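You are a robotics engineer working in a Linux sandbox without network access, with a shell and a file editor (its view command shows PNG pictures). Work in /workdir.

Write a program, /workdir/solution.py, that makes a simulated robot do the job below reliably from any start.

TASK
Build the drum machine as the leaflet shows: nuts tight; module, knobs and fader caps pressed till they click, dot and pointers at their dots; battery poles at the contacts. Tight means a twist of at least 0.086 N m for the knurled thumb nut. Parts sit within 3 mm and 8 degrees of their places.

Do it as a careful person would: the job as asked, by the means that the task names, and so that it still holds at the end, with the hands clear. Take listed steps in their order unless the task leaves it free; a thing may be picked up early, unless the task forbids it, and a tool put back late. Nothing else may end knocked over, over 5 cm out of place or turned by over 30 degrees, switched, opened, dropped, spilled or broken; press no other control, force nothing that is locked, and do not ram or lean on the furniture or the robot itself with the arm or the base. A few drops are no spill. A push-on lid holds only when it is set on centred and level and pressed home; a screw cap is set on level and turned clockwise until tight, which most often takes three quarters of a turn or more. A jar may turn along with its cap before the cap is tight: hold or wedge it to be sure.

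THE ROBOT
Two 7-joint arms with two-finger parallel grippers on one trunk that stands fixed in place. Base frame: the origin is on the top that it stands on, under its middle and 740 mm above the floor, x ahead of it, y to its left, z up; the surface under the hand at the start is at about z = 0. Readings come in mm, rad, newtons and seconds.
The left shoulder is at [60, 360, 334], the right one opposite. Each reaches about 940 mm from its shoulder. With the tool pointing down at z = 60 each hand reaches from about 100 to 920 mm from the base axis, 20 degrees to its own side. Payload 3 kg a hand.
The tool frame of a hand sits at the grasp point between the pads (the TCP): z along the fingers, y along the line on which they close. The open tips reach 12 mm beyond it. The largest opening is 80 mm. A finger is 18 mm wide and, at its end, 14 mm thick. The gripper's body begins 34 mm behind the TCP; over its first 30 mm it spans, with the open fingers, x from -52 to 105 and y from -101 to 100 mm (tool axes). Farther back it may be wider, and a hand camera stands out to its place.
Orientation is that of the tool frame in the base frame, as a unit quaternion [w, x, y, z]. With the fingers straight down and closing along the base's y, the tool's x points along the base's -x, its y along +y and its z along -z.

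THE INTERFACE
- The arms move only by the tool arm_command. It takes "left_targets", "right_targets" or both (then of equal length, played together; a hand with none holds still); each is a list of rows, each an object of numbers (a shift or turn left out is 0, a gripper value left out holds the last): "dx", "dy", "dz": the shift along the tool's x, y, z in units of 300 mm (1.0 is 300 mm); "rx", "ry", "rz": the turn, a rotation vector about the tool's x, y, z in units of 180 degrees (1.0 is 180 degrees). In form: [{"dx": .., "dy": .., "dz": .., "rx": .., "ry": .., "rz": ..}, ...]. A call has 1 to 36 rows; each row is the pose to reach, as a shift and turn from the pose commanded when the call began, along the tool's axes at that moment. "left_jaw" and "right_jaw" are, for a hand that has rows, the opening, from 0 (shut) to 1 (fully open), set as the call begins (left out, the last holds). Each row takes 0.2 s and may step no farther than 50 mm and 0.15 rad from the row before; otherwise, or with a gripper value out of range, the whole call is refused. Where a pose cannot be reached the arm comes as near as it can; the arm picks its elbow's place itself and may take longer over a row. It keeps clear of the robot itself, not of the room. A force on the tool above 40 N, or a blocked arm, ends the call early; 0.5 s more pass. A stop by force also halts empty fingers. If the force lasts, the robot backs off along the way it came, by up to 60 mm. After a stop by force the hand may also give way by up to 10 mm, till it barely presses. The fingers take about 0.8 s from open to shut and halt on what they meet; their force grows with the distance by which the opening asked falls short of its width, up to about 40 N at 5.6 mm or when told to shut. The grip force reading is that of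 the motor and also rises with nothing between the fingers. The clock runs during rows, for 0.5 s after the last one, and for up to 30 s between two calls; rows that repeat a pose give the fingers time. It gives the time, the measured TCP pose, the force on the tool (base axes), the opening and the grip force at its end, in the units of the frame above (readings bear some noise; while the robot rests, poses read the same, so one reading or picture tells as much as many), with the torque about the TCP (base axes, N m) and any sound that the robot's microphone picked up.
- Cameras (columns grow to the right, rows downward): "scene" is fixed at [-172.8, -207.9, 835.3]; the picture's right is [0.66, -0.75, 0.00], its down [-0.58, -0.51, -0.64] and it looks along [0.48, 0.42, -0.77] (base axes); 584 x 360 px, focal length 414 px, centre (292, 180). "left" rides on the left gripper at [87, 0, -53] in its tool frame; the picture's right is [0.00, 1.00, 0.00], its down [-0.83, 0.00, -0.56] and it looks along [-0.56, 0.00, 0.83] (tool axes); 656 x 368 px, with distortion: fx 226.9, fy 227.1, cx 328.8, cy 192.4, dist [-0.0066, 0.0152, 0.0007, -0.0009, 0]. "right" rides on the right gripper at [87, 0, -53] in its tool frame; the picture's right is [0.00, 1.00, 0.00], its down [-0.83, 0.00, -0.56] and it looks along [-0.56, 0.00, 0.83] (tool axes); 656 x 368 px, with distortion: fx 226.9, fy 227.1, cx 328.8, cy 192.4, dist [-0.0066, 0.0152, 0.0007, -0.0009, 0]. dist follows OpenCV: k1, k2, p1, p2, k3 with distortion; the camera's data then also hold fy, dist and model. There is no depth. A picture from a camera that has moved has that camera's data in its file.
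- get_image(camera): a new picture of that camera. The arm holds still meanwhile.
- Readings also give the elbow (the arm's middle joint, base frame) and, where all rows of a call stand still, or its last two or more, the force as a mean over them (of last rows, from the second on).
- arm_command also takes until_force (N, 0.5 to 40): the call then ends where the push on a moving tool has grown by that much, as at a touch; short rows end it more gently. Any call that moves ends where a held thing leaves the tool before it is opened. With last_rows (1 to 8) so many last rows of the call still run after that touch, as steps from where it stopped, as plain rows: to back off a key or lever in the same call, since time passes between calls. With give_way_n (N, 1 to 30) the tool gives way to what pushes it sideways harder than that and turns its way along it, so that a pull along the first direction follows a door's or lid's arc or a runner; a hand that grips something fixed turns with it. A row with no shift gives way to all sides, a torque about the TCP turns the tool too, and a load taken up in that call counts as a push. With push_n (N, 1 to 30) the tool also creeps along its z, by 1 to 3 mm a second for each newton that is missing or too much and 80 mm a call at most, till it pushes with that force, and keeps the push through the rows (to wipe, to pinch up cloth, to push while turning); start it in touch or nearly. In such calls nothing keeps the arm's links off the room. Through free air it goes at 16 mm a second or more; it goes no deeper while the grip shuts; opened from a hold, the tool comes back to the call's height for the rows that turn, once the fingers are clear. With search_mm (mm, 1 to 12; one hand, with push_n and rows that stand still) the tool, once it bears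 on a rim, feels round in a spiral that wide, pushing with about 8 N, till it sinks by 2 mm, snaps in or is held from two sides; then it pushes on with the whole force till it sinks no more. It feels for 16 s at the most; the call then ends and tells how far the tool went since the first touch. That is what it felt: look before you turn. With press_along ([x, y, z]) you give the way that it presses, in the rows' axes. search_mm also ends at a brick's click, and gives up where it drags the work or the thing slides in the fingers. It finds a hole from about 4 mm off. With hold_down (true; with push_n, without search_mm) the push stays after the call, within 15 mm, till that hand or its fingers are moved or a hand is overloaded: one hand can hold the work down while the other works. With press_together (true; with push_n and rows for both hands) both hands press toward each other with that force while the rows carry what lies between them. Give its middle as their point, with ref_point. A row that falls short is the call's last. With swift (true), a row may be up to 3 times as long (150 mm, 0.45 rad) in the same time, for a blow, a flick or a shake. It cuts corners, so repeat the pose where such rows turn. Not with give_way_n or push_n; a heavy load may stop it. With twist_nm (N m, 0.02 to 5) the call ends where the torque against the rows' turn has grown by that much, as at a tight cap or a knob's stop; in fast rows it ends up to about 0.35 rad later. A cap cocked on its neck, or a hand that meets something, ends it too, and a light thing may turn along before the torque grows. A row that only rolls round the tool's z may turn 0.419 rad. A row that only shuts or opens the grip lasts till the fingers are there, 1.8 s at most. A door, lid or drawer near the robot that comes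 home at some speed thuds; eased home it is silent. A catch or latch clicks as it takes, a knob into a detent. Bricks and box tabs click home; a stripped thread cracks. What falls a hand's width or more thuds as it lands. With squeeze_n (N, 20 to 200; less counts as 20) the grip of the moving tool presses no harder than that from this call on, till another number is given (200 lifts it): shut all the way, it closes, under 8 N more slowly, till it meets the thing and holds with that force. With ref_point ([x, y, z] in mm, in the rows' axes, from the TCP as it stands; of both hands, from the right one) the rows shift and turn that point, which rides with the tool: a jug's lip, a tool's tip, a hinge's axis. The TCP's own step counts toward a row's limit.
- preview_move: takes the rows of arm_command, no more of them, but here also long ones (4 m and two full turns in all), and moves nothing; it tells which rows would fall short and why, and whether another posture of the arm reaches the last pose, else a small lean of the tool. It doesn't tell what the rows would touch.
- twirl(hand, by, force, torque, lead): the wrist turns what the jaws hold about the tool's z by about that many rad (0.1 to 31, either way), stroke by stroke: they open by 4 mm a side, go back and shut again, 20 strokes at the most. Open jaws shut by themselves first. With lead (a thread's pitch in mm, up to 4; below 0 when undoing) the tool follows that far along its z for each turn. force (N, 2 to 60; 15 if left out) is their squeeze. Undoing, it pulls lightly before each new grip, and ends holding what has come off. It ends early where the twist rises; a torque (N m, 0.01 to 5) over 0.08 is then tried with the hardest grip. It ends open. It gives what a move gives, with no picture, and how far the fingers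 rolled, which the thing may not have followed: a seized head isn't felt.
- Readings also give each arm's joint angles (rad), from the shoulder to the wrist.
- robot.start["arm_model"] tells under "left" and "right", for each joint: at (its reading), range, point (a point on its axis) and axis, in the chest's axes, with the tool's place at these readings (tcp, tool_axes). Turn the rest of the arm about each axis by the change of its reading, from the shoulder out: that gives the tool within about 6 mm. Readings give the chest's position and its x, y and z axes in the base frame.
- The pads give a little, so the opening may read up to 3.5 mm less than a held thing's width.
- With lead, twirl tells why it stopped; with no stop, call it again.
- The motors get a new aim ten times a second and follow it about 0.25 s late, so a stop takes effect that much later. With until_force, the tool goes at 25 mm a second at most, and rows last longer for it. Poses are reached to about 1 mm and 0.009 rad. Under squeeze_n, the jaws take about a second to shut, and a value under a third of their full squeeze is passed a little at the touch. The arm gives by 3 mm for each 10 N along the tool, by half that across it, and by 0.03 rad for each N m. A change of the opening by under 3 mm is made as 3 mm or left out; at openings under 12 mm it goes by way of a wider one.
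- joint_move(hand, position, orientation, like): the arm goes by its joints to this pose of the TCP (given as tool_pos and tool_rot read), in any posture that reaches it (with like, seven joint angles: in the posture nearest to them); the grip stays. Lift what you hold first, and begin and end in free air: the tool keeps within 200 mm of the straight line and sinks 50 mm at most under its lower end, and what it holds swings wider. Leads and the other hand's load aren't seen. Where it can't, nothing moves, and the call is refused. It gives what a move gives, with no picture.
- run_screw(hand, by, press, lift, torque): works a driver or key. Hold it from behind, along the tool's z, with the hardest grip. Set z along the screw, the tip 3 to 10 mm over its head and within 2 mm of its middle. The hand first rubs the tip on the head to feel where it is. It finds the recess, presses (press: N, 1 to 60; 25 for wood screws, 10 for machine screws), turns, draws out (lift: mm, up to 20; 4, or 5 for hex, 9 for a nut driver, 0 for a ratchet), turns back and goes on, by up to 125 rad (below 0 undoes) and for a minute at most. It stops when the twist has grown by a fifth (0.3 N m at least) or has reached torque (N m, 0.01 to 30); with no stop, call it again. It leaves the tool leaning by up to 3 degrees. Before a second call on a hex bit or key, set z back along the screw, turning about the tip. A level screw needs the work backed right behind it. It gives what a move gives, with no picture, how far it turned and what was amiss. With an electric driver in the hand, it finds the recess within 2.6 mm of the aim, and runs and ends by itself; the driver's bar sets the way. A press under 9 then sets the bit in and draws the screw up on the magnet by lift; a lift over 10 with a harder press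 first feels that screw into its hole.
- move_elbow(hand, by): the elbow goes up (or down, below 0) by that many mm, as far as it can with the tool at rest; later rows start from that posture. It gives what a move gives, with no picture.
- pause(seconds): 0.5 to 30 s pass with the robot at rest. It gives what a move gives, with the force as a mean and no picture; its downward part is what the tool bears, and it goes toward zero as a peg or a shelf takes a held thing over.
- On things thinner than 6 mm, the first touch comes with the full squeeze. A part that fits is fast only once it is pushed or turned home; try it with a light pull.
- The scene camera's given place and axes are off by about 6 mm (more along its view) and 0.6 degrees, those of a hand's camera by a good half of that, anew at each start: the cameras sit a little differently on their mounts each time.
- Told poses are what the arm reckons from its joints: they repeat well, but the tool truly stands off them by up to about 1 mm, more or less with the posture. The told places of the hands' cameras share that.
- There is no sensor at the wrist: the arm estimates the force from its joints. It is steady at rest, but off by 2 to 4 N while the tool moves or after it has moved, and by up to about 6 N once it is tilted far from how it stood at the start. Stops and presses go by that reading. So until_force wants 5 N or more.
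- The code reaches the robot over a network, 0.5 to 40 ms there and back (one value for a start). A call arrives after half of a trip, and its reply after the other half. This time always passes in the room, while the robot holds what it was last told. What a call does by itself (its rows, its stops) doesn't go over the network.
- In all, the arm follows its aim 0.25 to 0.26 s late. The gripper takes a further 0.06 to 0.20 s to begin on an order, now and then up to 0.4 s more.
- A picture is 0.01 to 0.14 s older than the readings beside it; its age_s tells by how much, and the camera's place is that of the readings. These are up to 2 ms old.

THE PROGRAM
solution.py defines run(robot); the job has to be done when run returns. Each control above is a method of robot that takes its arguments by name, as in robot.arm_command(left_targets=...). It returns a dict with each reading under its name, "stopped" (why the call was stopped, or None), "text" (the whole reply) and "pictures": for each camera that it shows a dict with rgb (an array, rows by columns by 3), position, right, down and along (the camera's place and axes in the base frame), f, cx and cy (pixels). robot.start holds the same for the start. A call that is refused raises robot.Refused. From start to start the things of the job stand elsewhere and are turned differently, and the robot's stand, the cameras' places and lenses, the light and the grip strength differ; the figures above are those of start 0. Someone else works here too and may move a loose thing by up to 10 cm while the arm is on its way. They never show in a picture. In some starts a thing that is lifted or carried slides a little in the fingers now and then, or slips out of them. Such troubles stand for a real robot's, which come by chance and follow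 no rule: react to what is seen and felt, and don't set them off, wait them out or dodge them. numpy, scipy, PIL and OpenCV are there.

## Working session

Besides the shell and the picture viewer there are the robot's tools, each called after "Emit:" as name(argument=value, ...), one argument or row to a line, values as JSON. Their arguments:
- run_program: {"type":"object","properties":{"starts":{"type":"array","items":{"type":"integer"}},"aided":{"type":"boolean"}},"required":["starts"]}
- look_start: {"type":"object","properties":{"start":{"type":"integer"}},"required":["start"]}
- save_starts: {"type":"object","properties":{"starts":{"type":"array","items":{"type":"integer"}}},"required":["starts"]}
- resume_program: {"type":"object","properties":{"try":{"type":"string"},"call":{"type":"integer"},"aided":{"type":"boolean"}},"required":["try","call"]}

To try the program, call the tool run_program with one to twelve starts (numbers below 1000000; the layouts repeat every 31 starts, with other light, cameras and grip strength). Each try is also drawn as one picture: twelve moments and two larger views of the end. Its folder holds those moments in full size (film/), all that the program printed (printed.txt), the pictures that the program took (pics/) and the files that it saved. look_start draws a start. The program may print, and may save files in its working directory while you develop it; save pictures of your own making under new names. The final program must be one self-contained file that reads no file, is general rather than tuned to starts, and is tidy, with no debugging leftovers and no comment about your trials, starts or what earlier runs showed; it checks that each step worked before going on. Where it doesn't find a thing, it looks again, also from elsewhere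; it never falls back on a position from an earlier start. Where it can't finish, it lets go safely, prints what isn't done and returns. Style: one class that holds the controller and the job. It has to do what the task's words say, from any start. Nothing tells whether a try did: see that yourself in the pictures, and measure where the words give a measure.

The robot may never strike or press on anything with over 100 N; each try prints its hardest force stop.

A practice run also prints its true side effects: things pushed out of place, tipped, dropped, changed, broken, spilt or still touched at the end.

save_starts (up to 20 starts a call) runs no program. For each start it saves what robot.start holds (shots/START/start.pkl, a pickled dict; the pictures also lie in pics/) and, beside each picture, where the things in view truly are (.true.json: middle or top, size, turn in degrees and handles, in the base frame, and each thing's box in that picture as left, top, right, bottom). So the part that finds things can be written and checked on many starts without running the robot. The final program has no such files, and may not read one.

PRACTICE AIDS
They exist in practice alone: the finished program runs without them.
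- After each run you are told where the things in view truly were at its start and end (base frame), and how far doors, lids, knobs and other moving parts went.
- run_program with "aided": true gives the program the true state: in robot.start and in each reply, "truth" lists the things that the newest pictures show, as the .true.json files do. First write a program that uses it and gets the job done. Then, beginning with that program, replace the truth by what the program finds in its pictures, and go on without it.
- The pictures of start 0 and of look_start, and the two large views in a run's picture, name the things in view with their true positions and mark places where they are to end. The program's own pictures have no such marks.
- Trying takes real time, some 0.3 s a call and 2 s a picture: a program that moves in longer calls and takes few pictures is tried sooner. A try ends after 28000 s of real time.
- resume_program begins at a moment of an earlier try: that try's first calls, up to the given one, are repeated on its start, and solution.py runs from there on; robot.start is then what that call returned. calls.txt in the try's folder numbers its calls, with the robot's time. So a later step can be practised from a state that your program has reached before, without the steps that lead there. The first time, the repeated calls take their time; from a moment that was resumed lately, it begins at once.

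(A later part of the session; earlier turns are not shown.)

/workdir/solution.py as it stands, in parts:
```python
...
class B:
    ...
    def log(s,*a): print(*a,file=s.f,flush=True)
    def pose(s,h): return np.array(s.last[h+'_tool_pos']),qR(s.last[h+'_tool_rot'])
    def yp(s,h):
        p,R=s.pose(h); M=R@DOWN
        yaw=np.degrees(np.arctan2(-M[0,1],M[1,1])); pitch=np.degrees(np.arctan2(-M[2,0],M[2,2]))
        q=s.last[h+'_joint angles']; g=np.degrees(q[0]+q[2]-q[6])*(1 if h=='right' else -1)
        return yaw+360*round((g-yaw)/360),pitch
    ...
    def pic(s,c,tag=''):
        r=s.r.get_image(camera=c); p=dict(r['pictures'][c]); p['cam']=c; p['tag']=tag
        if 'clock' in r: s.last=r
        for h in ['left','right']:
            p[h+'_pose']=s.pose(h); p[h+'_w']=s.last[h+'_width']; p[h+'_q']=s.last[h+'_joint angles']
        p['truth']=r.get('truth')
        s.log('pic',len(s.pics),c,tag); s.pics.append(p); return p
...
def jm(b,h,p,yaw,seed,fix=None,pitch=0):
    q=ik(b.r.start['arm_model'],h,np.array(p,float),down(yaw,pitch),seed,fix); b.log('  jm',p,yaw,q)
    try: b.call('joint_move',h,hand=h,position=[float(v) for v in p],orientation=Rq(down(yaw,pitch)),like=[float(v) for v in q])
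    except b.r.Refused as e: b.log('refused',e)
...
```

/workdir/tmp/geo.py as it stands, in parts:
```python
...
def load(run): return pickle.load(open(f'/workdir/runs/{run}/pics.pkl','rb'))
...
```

View /workdir/tmp/a.png

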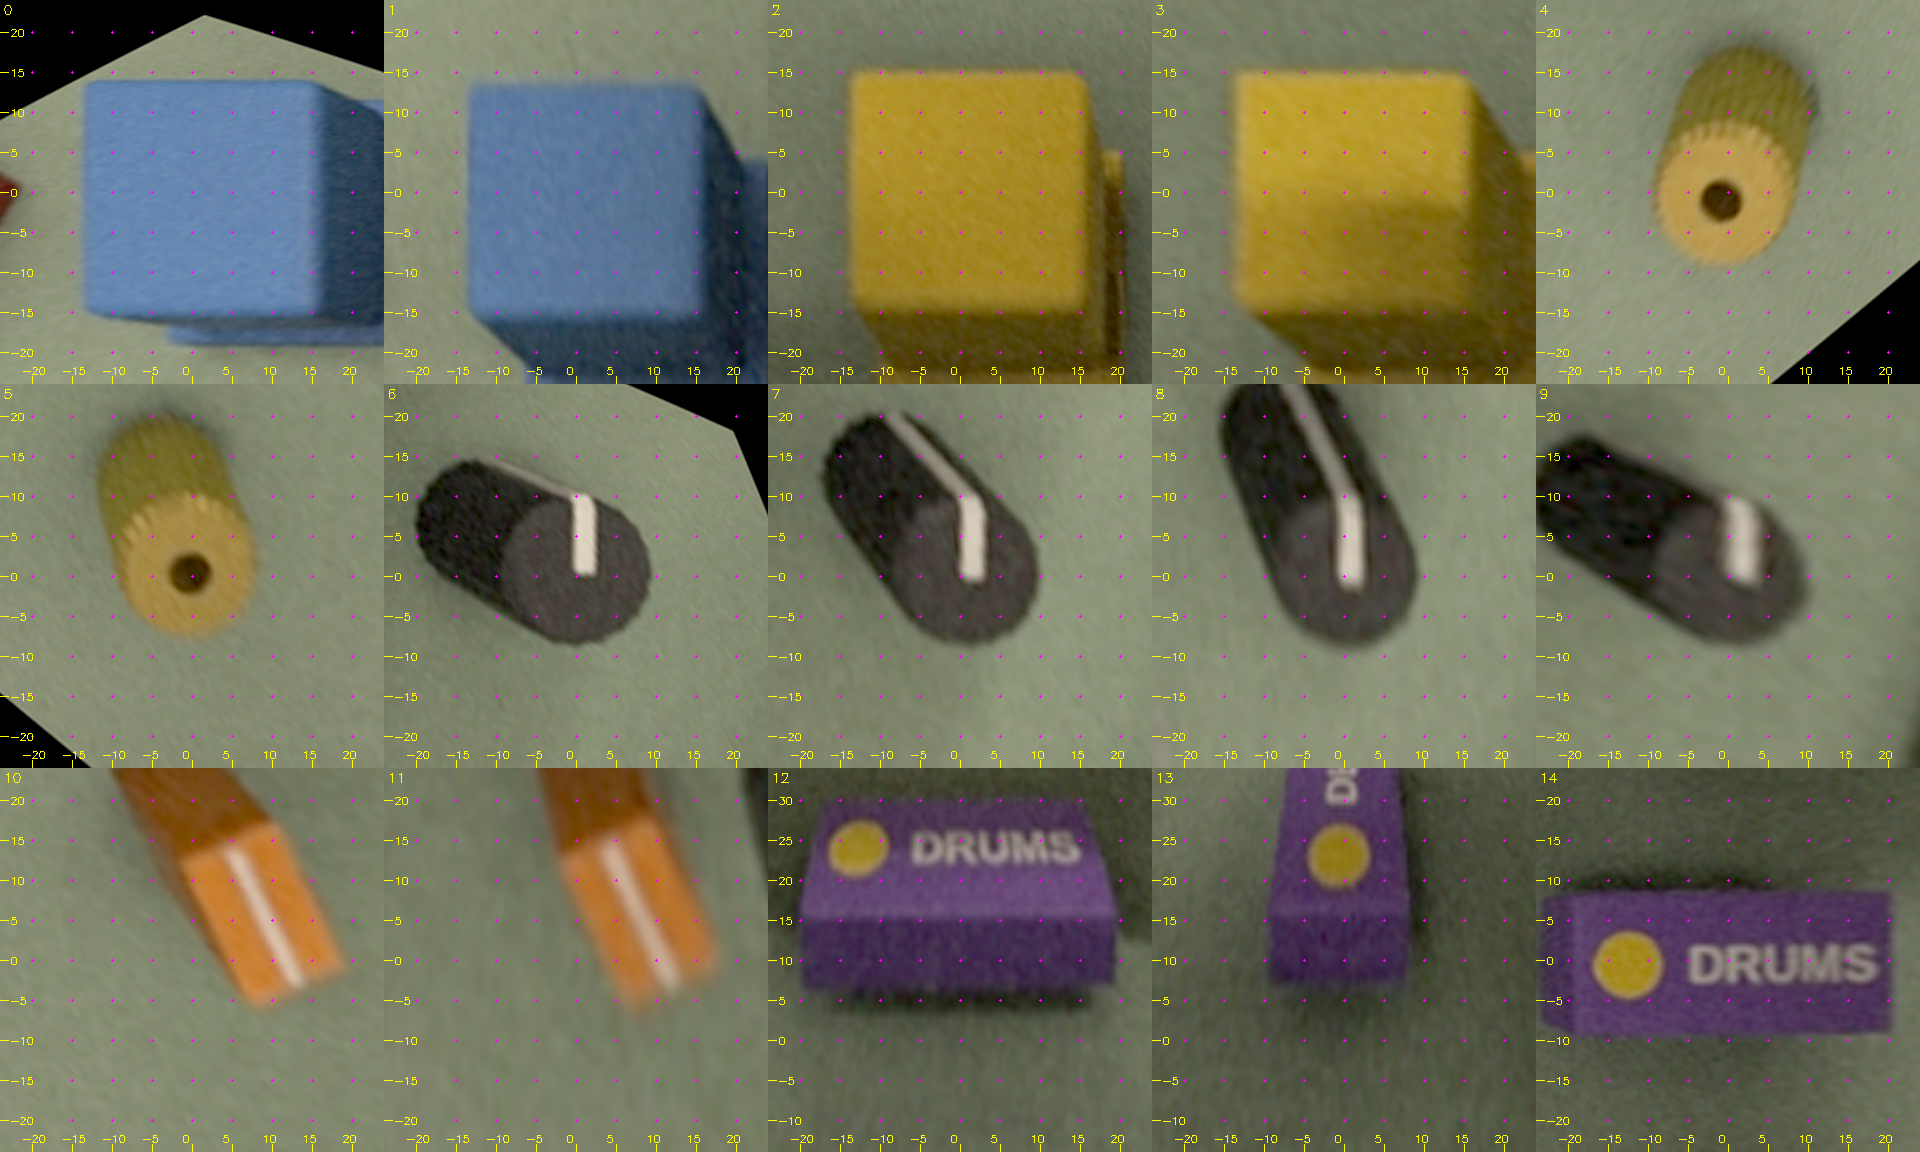

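```bash
mkdir -p /workdir/src && cd /workdir
cat > build.sh <<'E'
#!/bin/bash
# ./build.sh            -> final solution.py ; ./build.sh dev/x.py -> practice build with logging
cd /workdir
if [ -z "$1" ]; then cat src/[0-9]*.py > solution.py; else cat src/[0-9]*.py dev/base.py "$@" > solution.py; fi
cat src/[0-9]*.py > tmp/core.py
python3 -m py_compile solution.py && wc -l solution.py
E
chmod +x build.sh; mkdir -p dev
cat > src/00_head.py <<'E'
"""Builds the drum machine kit with two arms, from their cameras and force readings alone.

Lengths are in mm, joint angles in rad and yaws in degrees. A pose is a 4x4 matrix in the base
frame. The case's frame lies on the table under its middle, with x along the row of knobs and y
toward them; a part's frame lies under its middle and is parallel to the case's once it is fitted.
"""
from types import SimpleNamespace

import cv2
import numpy as np
from scipy import ndimage
from scipy.spatial.transform import Rotation

HANDS = ("left", "right")
POINTING_DOWN = np.diag([-1.0, 1.0, -1.0, 1.0])
TIP = 12.0          # finger tips beyond the tool's origin
FINGER = 14.0       # thickness of a finger at its end
FULL_OPENING = 80.0

# The arm stretched upright, from the shoulder: elbow, wrist from the elbow, tool from the wrist.
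UPPER_ARM = np.array([82.5, 0.0, 316.0])
FOREARM = np.array([-82.5, 0.0, 384.0])
WRIST = np.array([-88.0, 0.0, 207.0])

# The kit, in the case's frame.
SWITCHES = [(x, y) for y in (-18.0, -64.0) for x in (-43.0, 0.0, 43.0)]
STUDS = [(-92.0, 75.0), (92.0, -75.0), (92.0, 75.0), (-92.0, -75.0)]
SHAFTS = [(x, 68.0) for x in (-54.0, -18.0, 18.0, 54.0)]
FADERS = (-87.0, 87.0)
SOCKET = (46.0, 29.0)
HOLDER = (-32.0, 29.0)
HANDLE = (0.0, 29.0)

# Solids as (length, width, foot, top, x, y); a width of 0 is a cylinder with that length across.
SOLIDS = {
    "pad": [(29.6, 29.6, 2.0, 17.6, 0, 0), (34.0, 34.0, 0.0, 2.0, 0, 0)],
    "nut": [(17.4, 0, 0.0, 12.0, 0, 0)],
    "knob": [(18.3, 0, 0.0, 17.0, 0, 0)],
    "cap": [(20.0, 13.0, 0.0, 14.0, 0, 0)],
    "module": [(40.0, 18.0, 6.0, 15.0, 0, 0)],
    "battery": [(45.5, 26.0, 0.0, 17.0, 1.5, 0)],
    "plate": [(208.0, 180.0, 0.0, 3.0, 0, 0), (56.0, 16.0, 3.0, 18.0, *HANDLE)],
    "case": [(234.0, 186.0, 0.0, 40.0, 0, 0)],
}


class DrumMachineBuilder:
    """The controller of the two arms and the assembly job."""

    class Trouble(Exception):
        """A step did not work out."""

    def __init__(self, robot):
        self.robot = robot
        self.state = robot.start
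        self.arms = {hand: self._read_arm(hand) for hand in HANDS}
        self.aim = {hand: self._tool(hand) for hand in HANDS}
        self.mount = {camera: np.zeros(6) for camera in (*HANDS, "scene")}
        self.case = None

E
cat > src/10_geom.py <<'E'
    # ------------------------------------------------------------------ geometry

    @staticmethod
    def _pose(x=0.0, y=0.0, z=0.0, yaw=0.0, pitch=0.0):
        pose = np.eye(4)
        pose[:3, :3] = Rotation.from_euler("ZY", [yaw, pitch], degrees=True).as_matrix()
        pose[:3, 3] = x, y, z
        return pose

    @classmethod
    def _down(cls, x, y, z, yaw=0.0, pitch=0.0):
        """A tool pose with the fingers down; at yaw 0 the camera is on the side of -x."""
        return cls._pose(x, y, z, yaw, pitch) @ POINTING_DOWN

    @staticmethod
    def _shifted(pose, x=0.0, y=0.0, z=0.0):
        pose = pose.copy()
        pose[:3, 3] += x, y, z
        return pose

    @staticmethod
    def _twisted(pose, twist):
        """The pose shifted by twist[:3] and turned about its origin by twist[3:] (degrees)."""
        pose = pose.copy()
        pose[:3, :3] = cv2.Rodrigues(np.radians(twist[3:6]))[0] @ pose[:3, :3]
        pose[:3, 3] += twist[:3]
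        return pose

    @staticmethod
    def _between(start, end):
        """The twist, in base axes, that takes one pose to another."""
        turn = Rotation.from_matrix(end[:3, :3] @ start[:3, :3].T).as_rotvec(degrees=True)
        return np.r_[end[:3, 3] - start[:3, 3], turn]

    @staticmethod
    def _apply(pose, points):
        return np.asarray(points, float) @ pose[:3, :3].T + pose[:3, 3]

    @staticmethod
    def _yaw(pose):
        return np.degrees(np.arctan2(-pose[0, 1], pose[1, 1]))

    @staticmethod
    def _ring(length, width, x=0.0, y=0.0, z=0.0):
        """Corners of a level rectangle, or of a circle if the width is 0, anticlockwise."""
        if width:
            flat = np.array([[1, -1], [1, 1], [-1, 1], [-1, -1]]) * [length / 2, width / 2]
        else:
            angles = np.linspace(0, 2 * np.pi, 24, endpoint=False)
            flat = np.c_[np.cos(angles), np.sin(angles)] * length / 2
        return np.c_[flat + [x, y], np.full(len(flat), z)]

    @classmethod
    def _corners(cls, solid):
        length, width, foot, top, x, y = solid
        return np.vstack([cls._ring(length, width, x, y, z) for z in (foot, top)])

    @staticmethod
    def _along(ring, spacing, margin=0.0):
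        """Points on a closed polygon with their directions, as rows of six numbers."""
        rows = []
        for start, end in zip(ring, np.roll(ring, -1, axis=0)):
            length = np.linalg.norm(end - start)
            count = max(1, int((length - 2 * margin) / spacing))
            steps = margin + (np.arange(count) + 0.5) * (length - 2 * margin) / count
            way = (end - start) / length
            rows.append(np.c_[start + steps[:, None] * way, np.tile(way, (count, 1))])
        return np.vstack(rows)

E
cat > src/20_kin.py <<'E'
    # ------------------------------------------------------------------ kinematics

    def _read_arm(self, hand):
        """Shoulder, joint ranges and the signs that mirror this arm into a common convention."""
        model = self.robot.start["arm_model"][hand]
        mirror = np.sign(model["axis"][0][2])
        signs = np.array([mirror, 1, mirror, 1, mirror, 1, mirror])
        shoulder = np.array(model["point"][1]) + [0, 0, self.robot.start["chest position"][2]]
        return SimpleNamespace(shoulder=shoulder, signs=signs, side=np.sign(shoulder[1]),
                               limits=np.sort(np.array(model["range"]) * signs[:, None]))

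    def _joints(self, hand):
        return np.array(self.state[hand + "_joint angles"]) * self.arms[hand].signs

    def _tool(self, hand):
        w, x, y, z = self.state[hand + "_tool_rot"]
        pose = np.eye(4)
        pose[:3, :3] = Rotation.from_quat([x, y, z, w]).as_matrix()
        pose[:3, 3] = self.state[hand + "_tool_pos"]
        return pose

    @staticmethod
    def _turns(axis, angles):
        """Rotation matrices about y or z, one for each angle."""
        cos, sin = np.cos(angles), np.sin(angles)
        zero, one = np.zeros_like(cos), np.ones_like(cos)
        rows = ([cos, -sin, zero, sin, cos, zero, zero, zero, one] if axis == "z"
                else [cos, zero, sin, zero, one, zero, -sin, zero, cos])
        return np.stack(rows, -1).reshape(-1, 3, 3)

    def _chain(self, hand, joints):
        """Link rotations, elbow, wrist and tool poses for rows of joint angles."""
        joints = np.atleast_2d(joints)
        links, turn = [], np.eye(3)
        for axis, angles in zip("zyzyzyz", joints.T):
            turn = turn @ self._turns(axis, angles)
            links.append(turn)
        elbow = self.arms[hand].shoulder + links[2] @ UPPER_ARM
        wrist = elbow + links[3] @ FOREARM
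        tool = np.tile(np.eye(4), (len(joints), 1, 1))
        tool[:, :3, :3], tool[:, :3, 3] = links[6], wrist + links[5] @ WRIST
        return SimpleNamespace(links=links, elbow=elbow, wrist=wrist, tool=tool)

    def _solve(self, hand, pose):
        """All postures that reach a pose, in closed form for a sweep of the last joint."""
        arm = self.arms[hand]
        q7 = np.tile(np.arange(*arm.limits[6], 0.02), 2)
        branch = np.repeat([1, -1], len(q7) // 2)
        link6 = pose[:3, :3] @ self._turns("z", -q7)
        back = arm.shoulder - pose[:3, 3] + link6 @ WRIST
        upper, fore = np.linalg.norm(UPPER_ARM), np.linalg.norm(FOREARM)
        straight = np.arctan2(*UPPER_ARM[::2]) - np.arctan2(*FOREARM[::2])
        with np.errstate(invalid="ignore"):
            q4 = straight + np.arccos(((back ** 2).sum(1) - upper ** 2 - fore ** 2) / (2 * upper * fore))
            seen4 = -(self._turns("y", -q4) @ UPPER_ARM + FOREARM)
            seen6 = np.einsum("nji,nj->ni", link6, back)
            q6 = (branch * np.arccos(seen4[:, 2] / np.hypot(seen6[:, 0], seen6[:, 2]))
                  - np.arctan2(seen6[:, 0], seen6[:, 2]))
        seen5 = np.einsum("nij,nj->ni", self._turns("y", q6), seen6)
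        q5 = np.arctan2(0.0, seen4[:, 0]) - np.arctan2(seen5[:, 1], seen5[:, 0])
        link3 = link6 @ self._turns("y", -q6) @ self._turns("z", -q5) @ self._turns("y", -q4)
        found = []
        for lean in (1, -1):
            q1 = np.arctan2(lean * link3[:, 1, 2], lean * link3[:, 0, 2])
            q2 = lean * np.arccos(np.clip(link3[:, 2, 2], -1, 1))
            q3 = np.arctan2(lean * link3[:, 2, 1], -lean * link3[:, 2, 0])
            found.append(np.c_[q1, q2, q3, q4, q5, q6, q7])
        found = np.vstack(found)
        found[:, :6] = (found[:, :6] + np.pi) % (2 * np.pi) - np.pi
        return found[((found >= arm.limits[:, 0]) & (found <= arm.limits[:, 1])).all(1)]

    def _strain(self, hand, joints):
        """How awkward postures are: twisted, with the elbow low, or near a joint's end."""
        limits = self.arms[hand].limits
        slack = np.minimum(joints - limits[:, 0], limits[:, 1] - joints)
        slack[:, 3] = np.minimum(2 * slack[:, 3], joints[:, 3] - 0.45)
        sideways = np.abs(self._chain(hand, joints).links[3][:, 2, 1])
        return (0.3 * np.abs(joints[:, 2]) + 0.5 * np.abs(joints[:, 4]) + 4 * sideways ** 2
                + 40 * (np.maximum(0.25 - slack, 0) ** 2).sum(1))

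E
cat > src/40_vision.py <<'E'
    # ------------------------------------------------------------------ pictures and model fits

    def _snap(self, camera):
        reply = self.robot.get_image(camera=camera)
        self.state = reply if "clock" in reply else self.state
        picture = reply["pictures"][camera]
        view = SimpleNamespace(
            camera=camera, rgb=cv2.GaussianBlur(picture["rgb"].astype(np.float32), (0, 0), 0.6),
            centre=np.array(picture["position"], float),
            axes=np.stack([picture["right"], picture["down"], picture["along"]], 1),
            focal=np.array([picture["f"], picture.get("fy", picture["f"])]),
            middle=np.array([picture["cx"], picture["cy"]]),
            dist=np.array(picture.get("dist", np.zeros(5)), float), tool=None, width=0.0)
        if camera in HANDS:
            view.tool, view.width = self._tool(camera), self.state[camera + "_width"]
        return view

    def _eye(self, view, mount=None):
        """Place and axes of a view's camera, corrected by how it sits on its mount."""
        mount = self.mount[view.camera] if mount is None else mount
        return view.centre + view.axes @ mount[:3], view.axes @ cv2.Rodrigues(np.radians(mount[3:]))[0]

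    def _project(self, view, points, mount=None):
        """Pixels of points; those behind or far beside the camera land far outside the picture."""
        centre, axes = self._eye(view, mount)
        local = (np.asarray(points) - centre) @ axes
        depth = np.maximum(local[..., 2], 1.0)
        x, y = local[..., 0] / depth, local[..., 1] / depth
        k1, k2, p1, p2, k3 = view.dist
        square = np.minimum(x * x + y * y, 3.2)
        gain = 1 + square * (k1 + square * (k2 + square * k3))
        near = square < 3.2
        bent = np.stack([x * gain + near * (2 * p1 * x * y + p2 * (square + 2 * x * x)),
                         y * gain + near * (2 * p2 * x * y + p1 * (square + 2 * y * y))], -1)
        return np.clip(bent * view.focal + view.middle, -5000, 5000)

    def _backproject(self, view, pixel, height):
        """The point at a height that a pixel shows."""
        (fx, fy), (cx, cy) = view.focal, view.middle
        lens = np.array([[fx, 0, cx], [0, fy, cy], [0, 0, 1]])
        x, y = cv2.undistortPoints(np.array([[pixel]], float), lens, view.dist)[0, 0]
        centre, axes = self._eye(view)
        ray = axes @ [x, y, 1.0]
        return centre + ray * (height - centre[2]) / min(ray[2], -1e-3)

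    def _paint(self, view, hulls, grow=0):
        """Mask of the pixels covered by convex point sets."""
        mask = np.zeros(view.rgb.shape[:2], np.uint8)
        for points in hulls:
            pixels = cv2.convexHull(np.round(self._project(view, points) * 8).astype(np.int32))
            cv2.fillConvexPoly(mask, pixels, 1, shift=3)
        if grow:
            mask = cv2.dilate(mask, np.ones((2 * grow + 1,) * 2, np.uint8))
        return mask > 0

    def _hulls(self, kind, pose):
        return [self._apply(pose, self._corners(solid)) for solid in SOLIDS[kind]]

    def _finger_mask(self, view):
        """Pixels hidden by the camera's own fingers."""
        if view.tool is None:
            return np.zeros(view.rgb.shape[:2], bool)
        pieces = [[(9, 0, 12), (9, 14, 12), (9, 0, -5), (9, 14, -5)],
                  [(9, 8, -5), (9, 15, -5), (11, 10, -22), (11, 27, -22), (11, 10, -45), (11, 27, -45)]]
        return self._paint(view, [
            self._apply(view.tool, [(face * x, side * (y + view.width / 2), z)
                                    for x, y, z in piece for face in (1, -1)])
            for piece in pieces for side in (1, -1)], grow=3)

    @staticmethod
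    def _sample(image, pixels):
        pixels = np.asarray(pixels, np.float32)
        return cv2.remap(image, pixels[..., 0], pixels[..., 1], cv2.INTER_LINEAR,
                         borderMode=cv2.BORDER_REPLICATE)

    @staticmethod
    def _lookup(mask, pixels, outside):
        """A mask's values at pixels, and a given value at or beyond the picture's border."""
        column, row = np.moveaxis(np.round(pixels).astype(int), -1, 0)
        within = (column > 2) & (column < mask.shape[1] - 3) & (row > 2) & (row < mask.shape[0] - 3)
        return np.where(within, mask[row * within, column * within], outside)

    def _silhouette(self, view, kind, pose, spacing=1.5):
        """Edge points, in the part's frame, of its outline as this view sees it."""
        corners = [self._corners(solid) for solid in SOLIDS[kind]]
        flat = [self._project(view, self._apply(pose, points)).astype(np.float32) for points in corners]
        orders = [cv2.convexHull(pixels, clockwise=True, returnPoints=False)[:, 0] for pixels in flat]
        edges = []
        for index, (points, order) in enumerate(zip(corners, orders)):
            rows = self._along(points[order], spacing, margin=1.5 if len(points) == 8 else 0.0)
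            pixels = self._project(view, self._apply(pose, rows[:, :3]))
            for other in set(range(len(corners))) - {index}:
                free = [cv2.pointPolygonTest(flat[other][orders[other]], (float(u), float(v)), True) < -1
                        for u, v in pixels]
                rows, pixels = rows[free], pixels[free]
            edges.append(rows)
        return np.vstack(edges)

    def _edge_hits(self, view, image, pose, edges, reach, hidden, mount):
        """Searches across each model edge for the step in the picture that belongs to it.

        In an image of one channel the inner side has to be the brighter one; in a colour image
        the step is sought between the colours on its two sides.
        """
        pixels = self._project(view, self._apply(pose, edges[:, :3]), mount)
        way = self._project(view, self._apply(pose, edges[:, :3] + 0.2 * edges[:, 3:]), mount) - pixels
        way /= np.linalg.norm(way, axis=1, keepdims=True) + 1e-9
        out = np.c_[-way[:, 1], way[:, 0]]
        offsets = np.arange(-reach - 1.5, reach + 1.51, 0.25)
        across = pixels[:, None] + offsets[:, None] * out[:, None]
        profile = sum(self._sample(image, across + step * way[:, None]) for step in (-1, 0, 1)) / 3
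        if profile.ndim == 3:
            contrast = profile[:, :4].mean(1) - profile[:, -4:].mean(1)
            contrast /= np.linalg.norm(contrast, axis=1, keepdims=True) + 1e-6
            profile = np.einsum("nkc,nc->nk", profile, contrast)
        fall = profile[:, :-8] - profile[:, 8:]
        best = fall.argmax(1)
        peak = np.clip(best, 2, fall.shape[1] - 3)
        before, top, after = (fall[np.arange(len(peak)), peak + step] for step in (-2, 0, 2))
        offset = offsets[4 + peak] + 0.25 * (before - after) / np.minimum(before - 2 * top + after, -1e-3)
        visible = ~self._lookup(hidden, pixels, True)
        return SimpleNamespace(edges=edges, pixels=pixels + offset[:, None] * out, out=out, visible=visible,
                               good=visible & (best == peak) & (top > 7))

    def _fit(self, shots, pose, freedoms, reaches, mount=None, stiffness=0.0):
        """Fits a pose, and a camera's mount if one is given, to the edges in some pictures.

        A shot is (view, image, function giving the model's edges for a pose, hidden pixels), and
        the freedoms are twists. Returns the pose, the mount and the share of edges that match.
        """
        freedoms = np.array(freedoms, float).reshape(-1, 6)
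        count = len(freedoms)
        values = np.zeros(count + (0 if mount is None else 6))
        prior = np.r_[np.full(count, stiffness), [0.1] * 3, [1.0] * 3][:len(values)] + 1e-3

        def unpack(values):
            return (self._twisted(pose, values[:count] @ freedoms),
                    None if mount is None else mount + values[count:])

        def misses(values):
            placed, seat = unpack(values)
            return np.concatenate([
                ((self._project(shot[0], self._apply(placed, hit.edges[hit.good, :3]), seat)
                  - hit.pixels[hit.good]) * hit.out[hit.good]).sum(1) for shot, hit in zip(shots, hits)])

        for reach in reaches:
            placed, seat = unpack(values)
            hits = [self._edge_hits(view, image, placed, edges(placed), reach, hidden, seat)
                    for view, image, edges, hidden in shots]
            for _ in range(3):
                miss = misses(values)
                slope = np.stack([(misses(values + step) - miss) / 0.01 for step in 0.01 * np.eye(len(values))], 1)
                weight = 1 / (1 + (miss / max(0.5, reach / 4)) ** 2)
                values = values - np.linalg.solve((slope.T * weight) @ slope + np.diag(prior),
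                                                  (slope.T * weight) @ miss + prior * values)
        matched = int((np.abs(misses(values)) < 1.0).sum())
        placed, seat = unpack(values)
        return SimpleNamespace(pose=placed, mount=seat, matched=matched,
                               share=matched / max(1, sum(hit.visible.sum() for hit in hits)))

E
cat > src/99_run.py <<'E'

def run(robot):
    DrumMachineBuilder(robot).build()
E
./build.sh; cat > tmp/t6.py <<'E'
import pickle, numpy as np, time
from core import *
np.set_printoptions(precision=2, suppress=True, linewidth=200)
class R: start=pickle.load(open('/workdir/shots/5/start.pkl','rb'))
b=DrumMachineBuilder(R)
for h in HANDS:
    print(b._between(b._chain(h,b._joints(h)).tool[0],b._tool(h)), b.arms[h])
for p in [b._down(350,60,90,0),b._down(350,60,90,60),b._down(350,60,90,-200),b._down(290,360,20,180),b._down(250,360,20,180),b._down(250,360,90,120),b._down(850,360,20,0),b._down(400,300,400,0,34)]:
    t=time.time(); q=b._solve('left',p); s=b._strain('left',q); k=s.argmin()
    print(len(q),q[k],round(s[k],2),np.abs(b._chain('left',q).tool-p).max().round(6),b._chain('left',q[k]).elbow,round(time.time()-t,4))
for s in range(31): print(pickle.load(open(f'/workdir/shots/{s}/start.pkl','rb'))['pictures']['scene']['position'],end='')
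E
cd tmp; python3 t6.py
```

```text
372 solution.py
[ 0.26  0.29  0.33  0.   -0.02  0.04] namespace(shoulder=array([ 60., 360., 334.]), signs=array([-1.,  1., -1.,  1., -1.,  1., -1.]), side=np.float64(1.0), limits=array([[-2.86,  2.86],
       [-1.73,  1.73],
       [-2.86,  2.86],
       [ 0.1 ,  3.04],
       [-2.86,  2.86],
       [-0.58,  3.12],
       [-2.08,  3.65]]))
[ 0.31  0.25 -0.16  0.04  0.05 -0.04] namespace(shoulder=array([  60., -360.,  334.]), signs=array([1., 1., 1., 1., 1., 1., 1.]), side=np.float64(-1.0), limits=array([[-2.86,  2.86],
       [-1.73,  1.73],
       [-2.86,  2.86],
       [ 0.1 ,  3.04],
       [-2.86,  2.86],
       [-0.58,  3.12],
       [-3.65,  2.08]]))
161 [-0.82  0.15  0.02  2.67 -0.01  0.33 -0.8 ] 0.01 0.0 [[148.41 267.19 634.39]] 0.0015
121 [-0.84  0.15  0.04  2.67 -0.02  0.33 -1.84] 0.02 0.0 [[147.5  266.32 634.38]] 0.001
162 [-0.78  0.15 -0.02  2.67  0.01  0.33  2.68] 0.01 0.0 [[149.74 268.48 634.39]] 0.001
280 [-0.38  0.3   0.02  2.84 -2.02  0.01 -1.48] 1.02 0.0 [[221.17 298.22 611.26]] 0.0011
201 [-0.55  0.29  0.17  2.9  -2.29  0.06 -1.24] 1.21 0.0 [[210.56 284.14 613.71]] 0.0011
238 [-1.24  0.15  1.45  2.87  2.61 -0.29  1.76] 1.82 0.0 [[155.46 333.32 645.19]] 0.001
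38 [-0.    1.29  0.01  0.79 -0.01  1.06  0.  ] 0.01 0.0 [[386.49 359.38 342.13]] 0.0009
281 [-0.18 -0.27  0.05  2.15 -0.07  1.84 -0.14] 0.05 0.0 [[ 56.37 364.86 660.54]] 0.001
[-172.8 -207.9  835.3][ -77.6   39.8 1160.4][ -38.2 -240.1  947.3][   0.   129.6 1062. ][-156.5  150.1 1097.6][ -96.6   18.8 1116.8][ -85.4  159.8 1047.9][  91.9  143.6 1049.6][-162.   362.8  905.5][ -45.8   61.9 1090.2][-199.7 -269.7  792.7][ -14.2   67.3 1055.7][-104.6 -272.8  836.2][ -89.6  -10.9 1047.7][  30.7 -632.2  713.5][-138.1 -318.   957.9][  45.4 -739.8  669.5][ -14.4 -885.9  649. ][ -63.7  -60.9 1098.4][ -83.3   65.9 1110.9][-94.9   7.6 887.8][  19.4   -4.2 1081.1][-100.1   18.9  885.4][  33.5  -30.1 1086.3][-250.6 -270.2 1203.4][  45.3   98.  1051.9][  49.8   84.6 1069.2][  69.2 -719.1  472.4][  43.2  222.  1128.2][ -59.9  109.4 1096.2][ 118.8 -183.7 1028.3]
```

```bash
cd /workdir; ls; cat build.sh; wc -l src/*
```

```text
__pycache__
build.sh
dev
pics
runs
shots
solution.py
src
start0
tmp
#!/bin/bash
# ./build.sh            -> final solution.py ; ./build.sh dev/x.py -> practice build with logging
cd /workdir
if [ -z "$1" ]; then cat src/[0-9]*.py > solution.py; else cat src/[0-9]*.py dev/base.py "$@" > solution.py; fi
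cat src/[0-9]*.py > tmp/core.py
python3 -m py_compile solution.py && wc -l solution.py
   60 src/00_head.py
   69 src/10_geom.py
   80 src/20_kin.py
  160 src/40_vision.py
    3 src/99_run.py
  372 total
```

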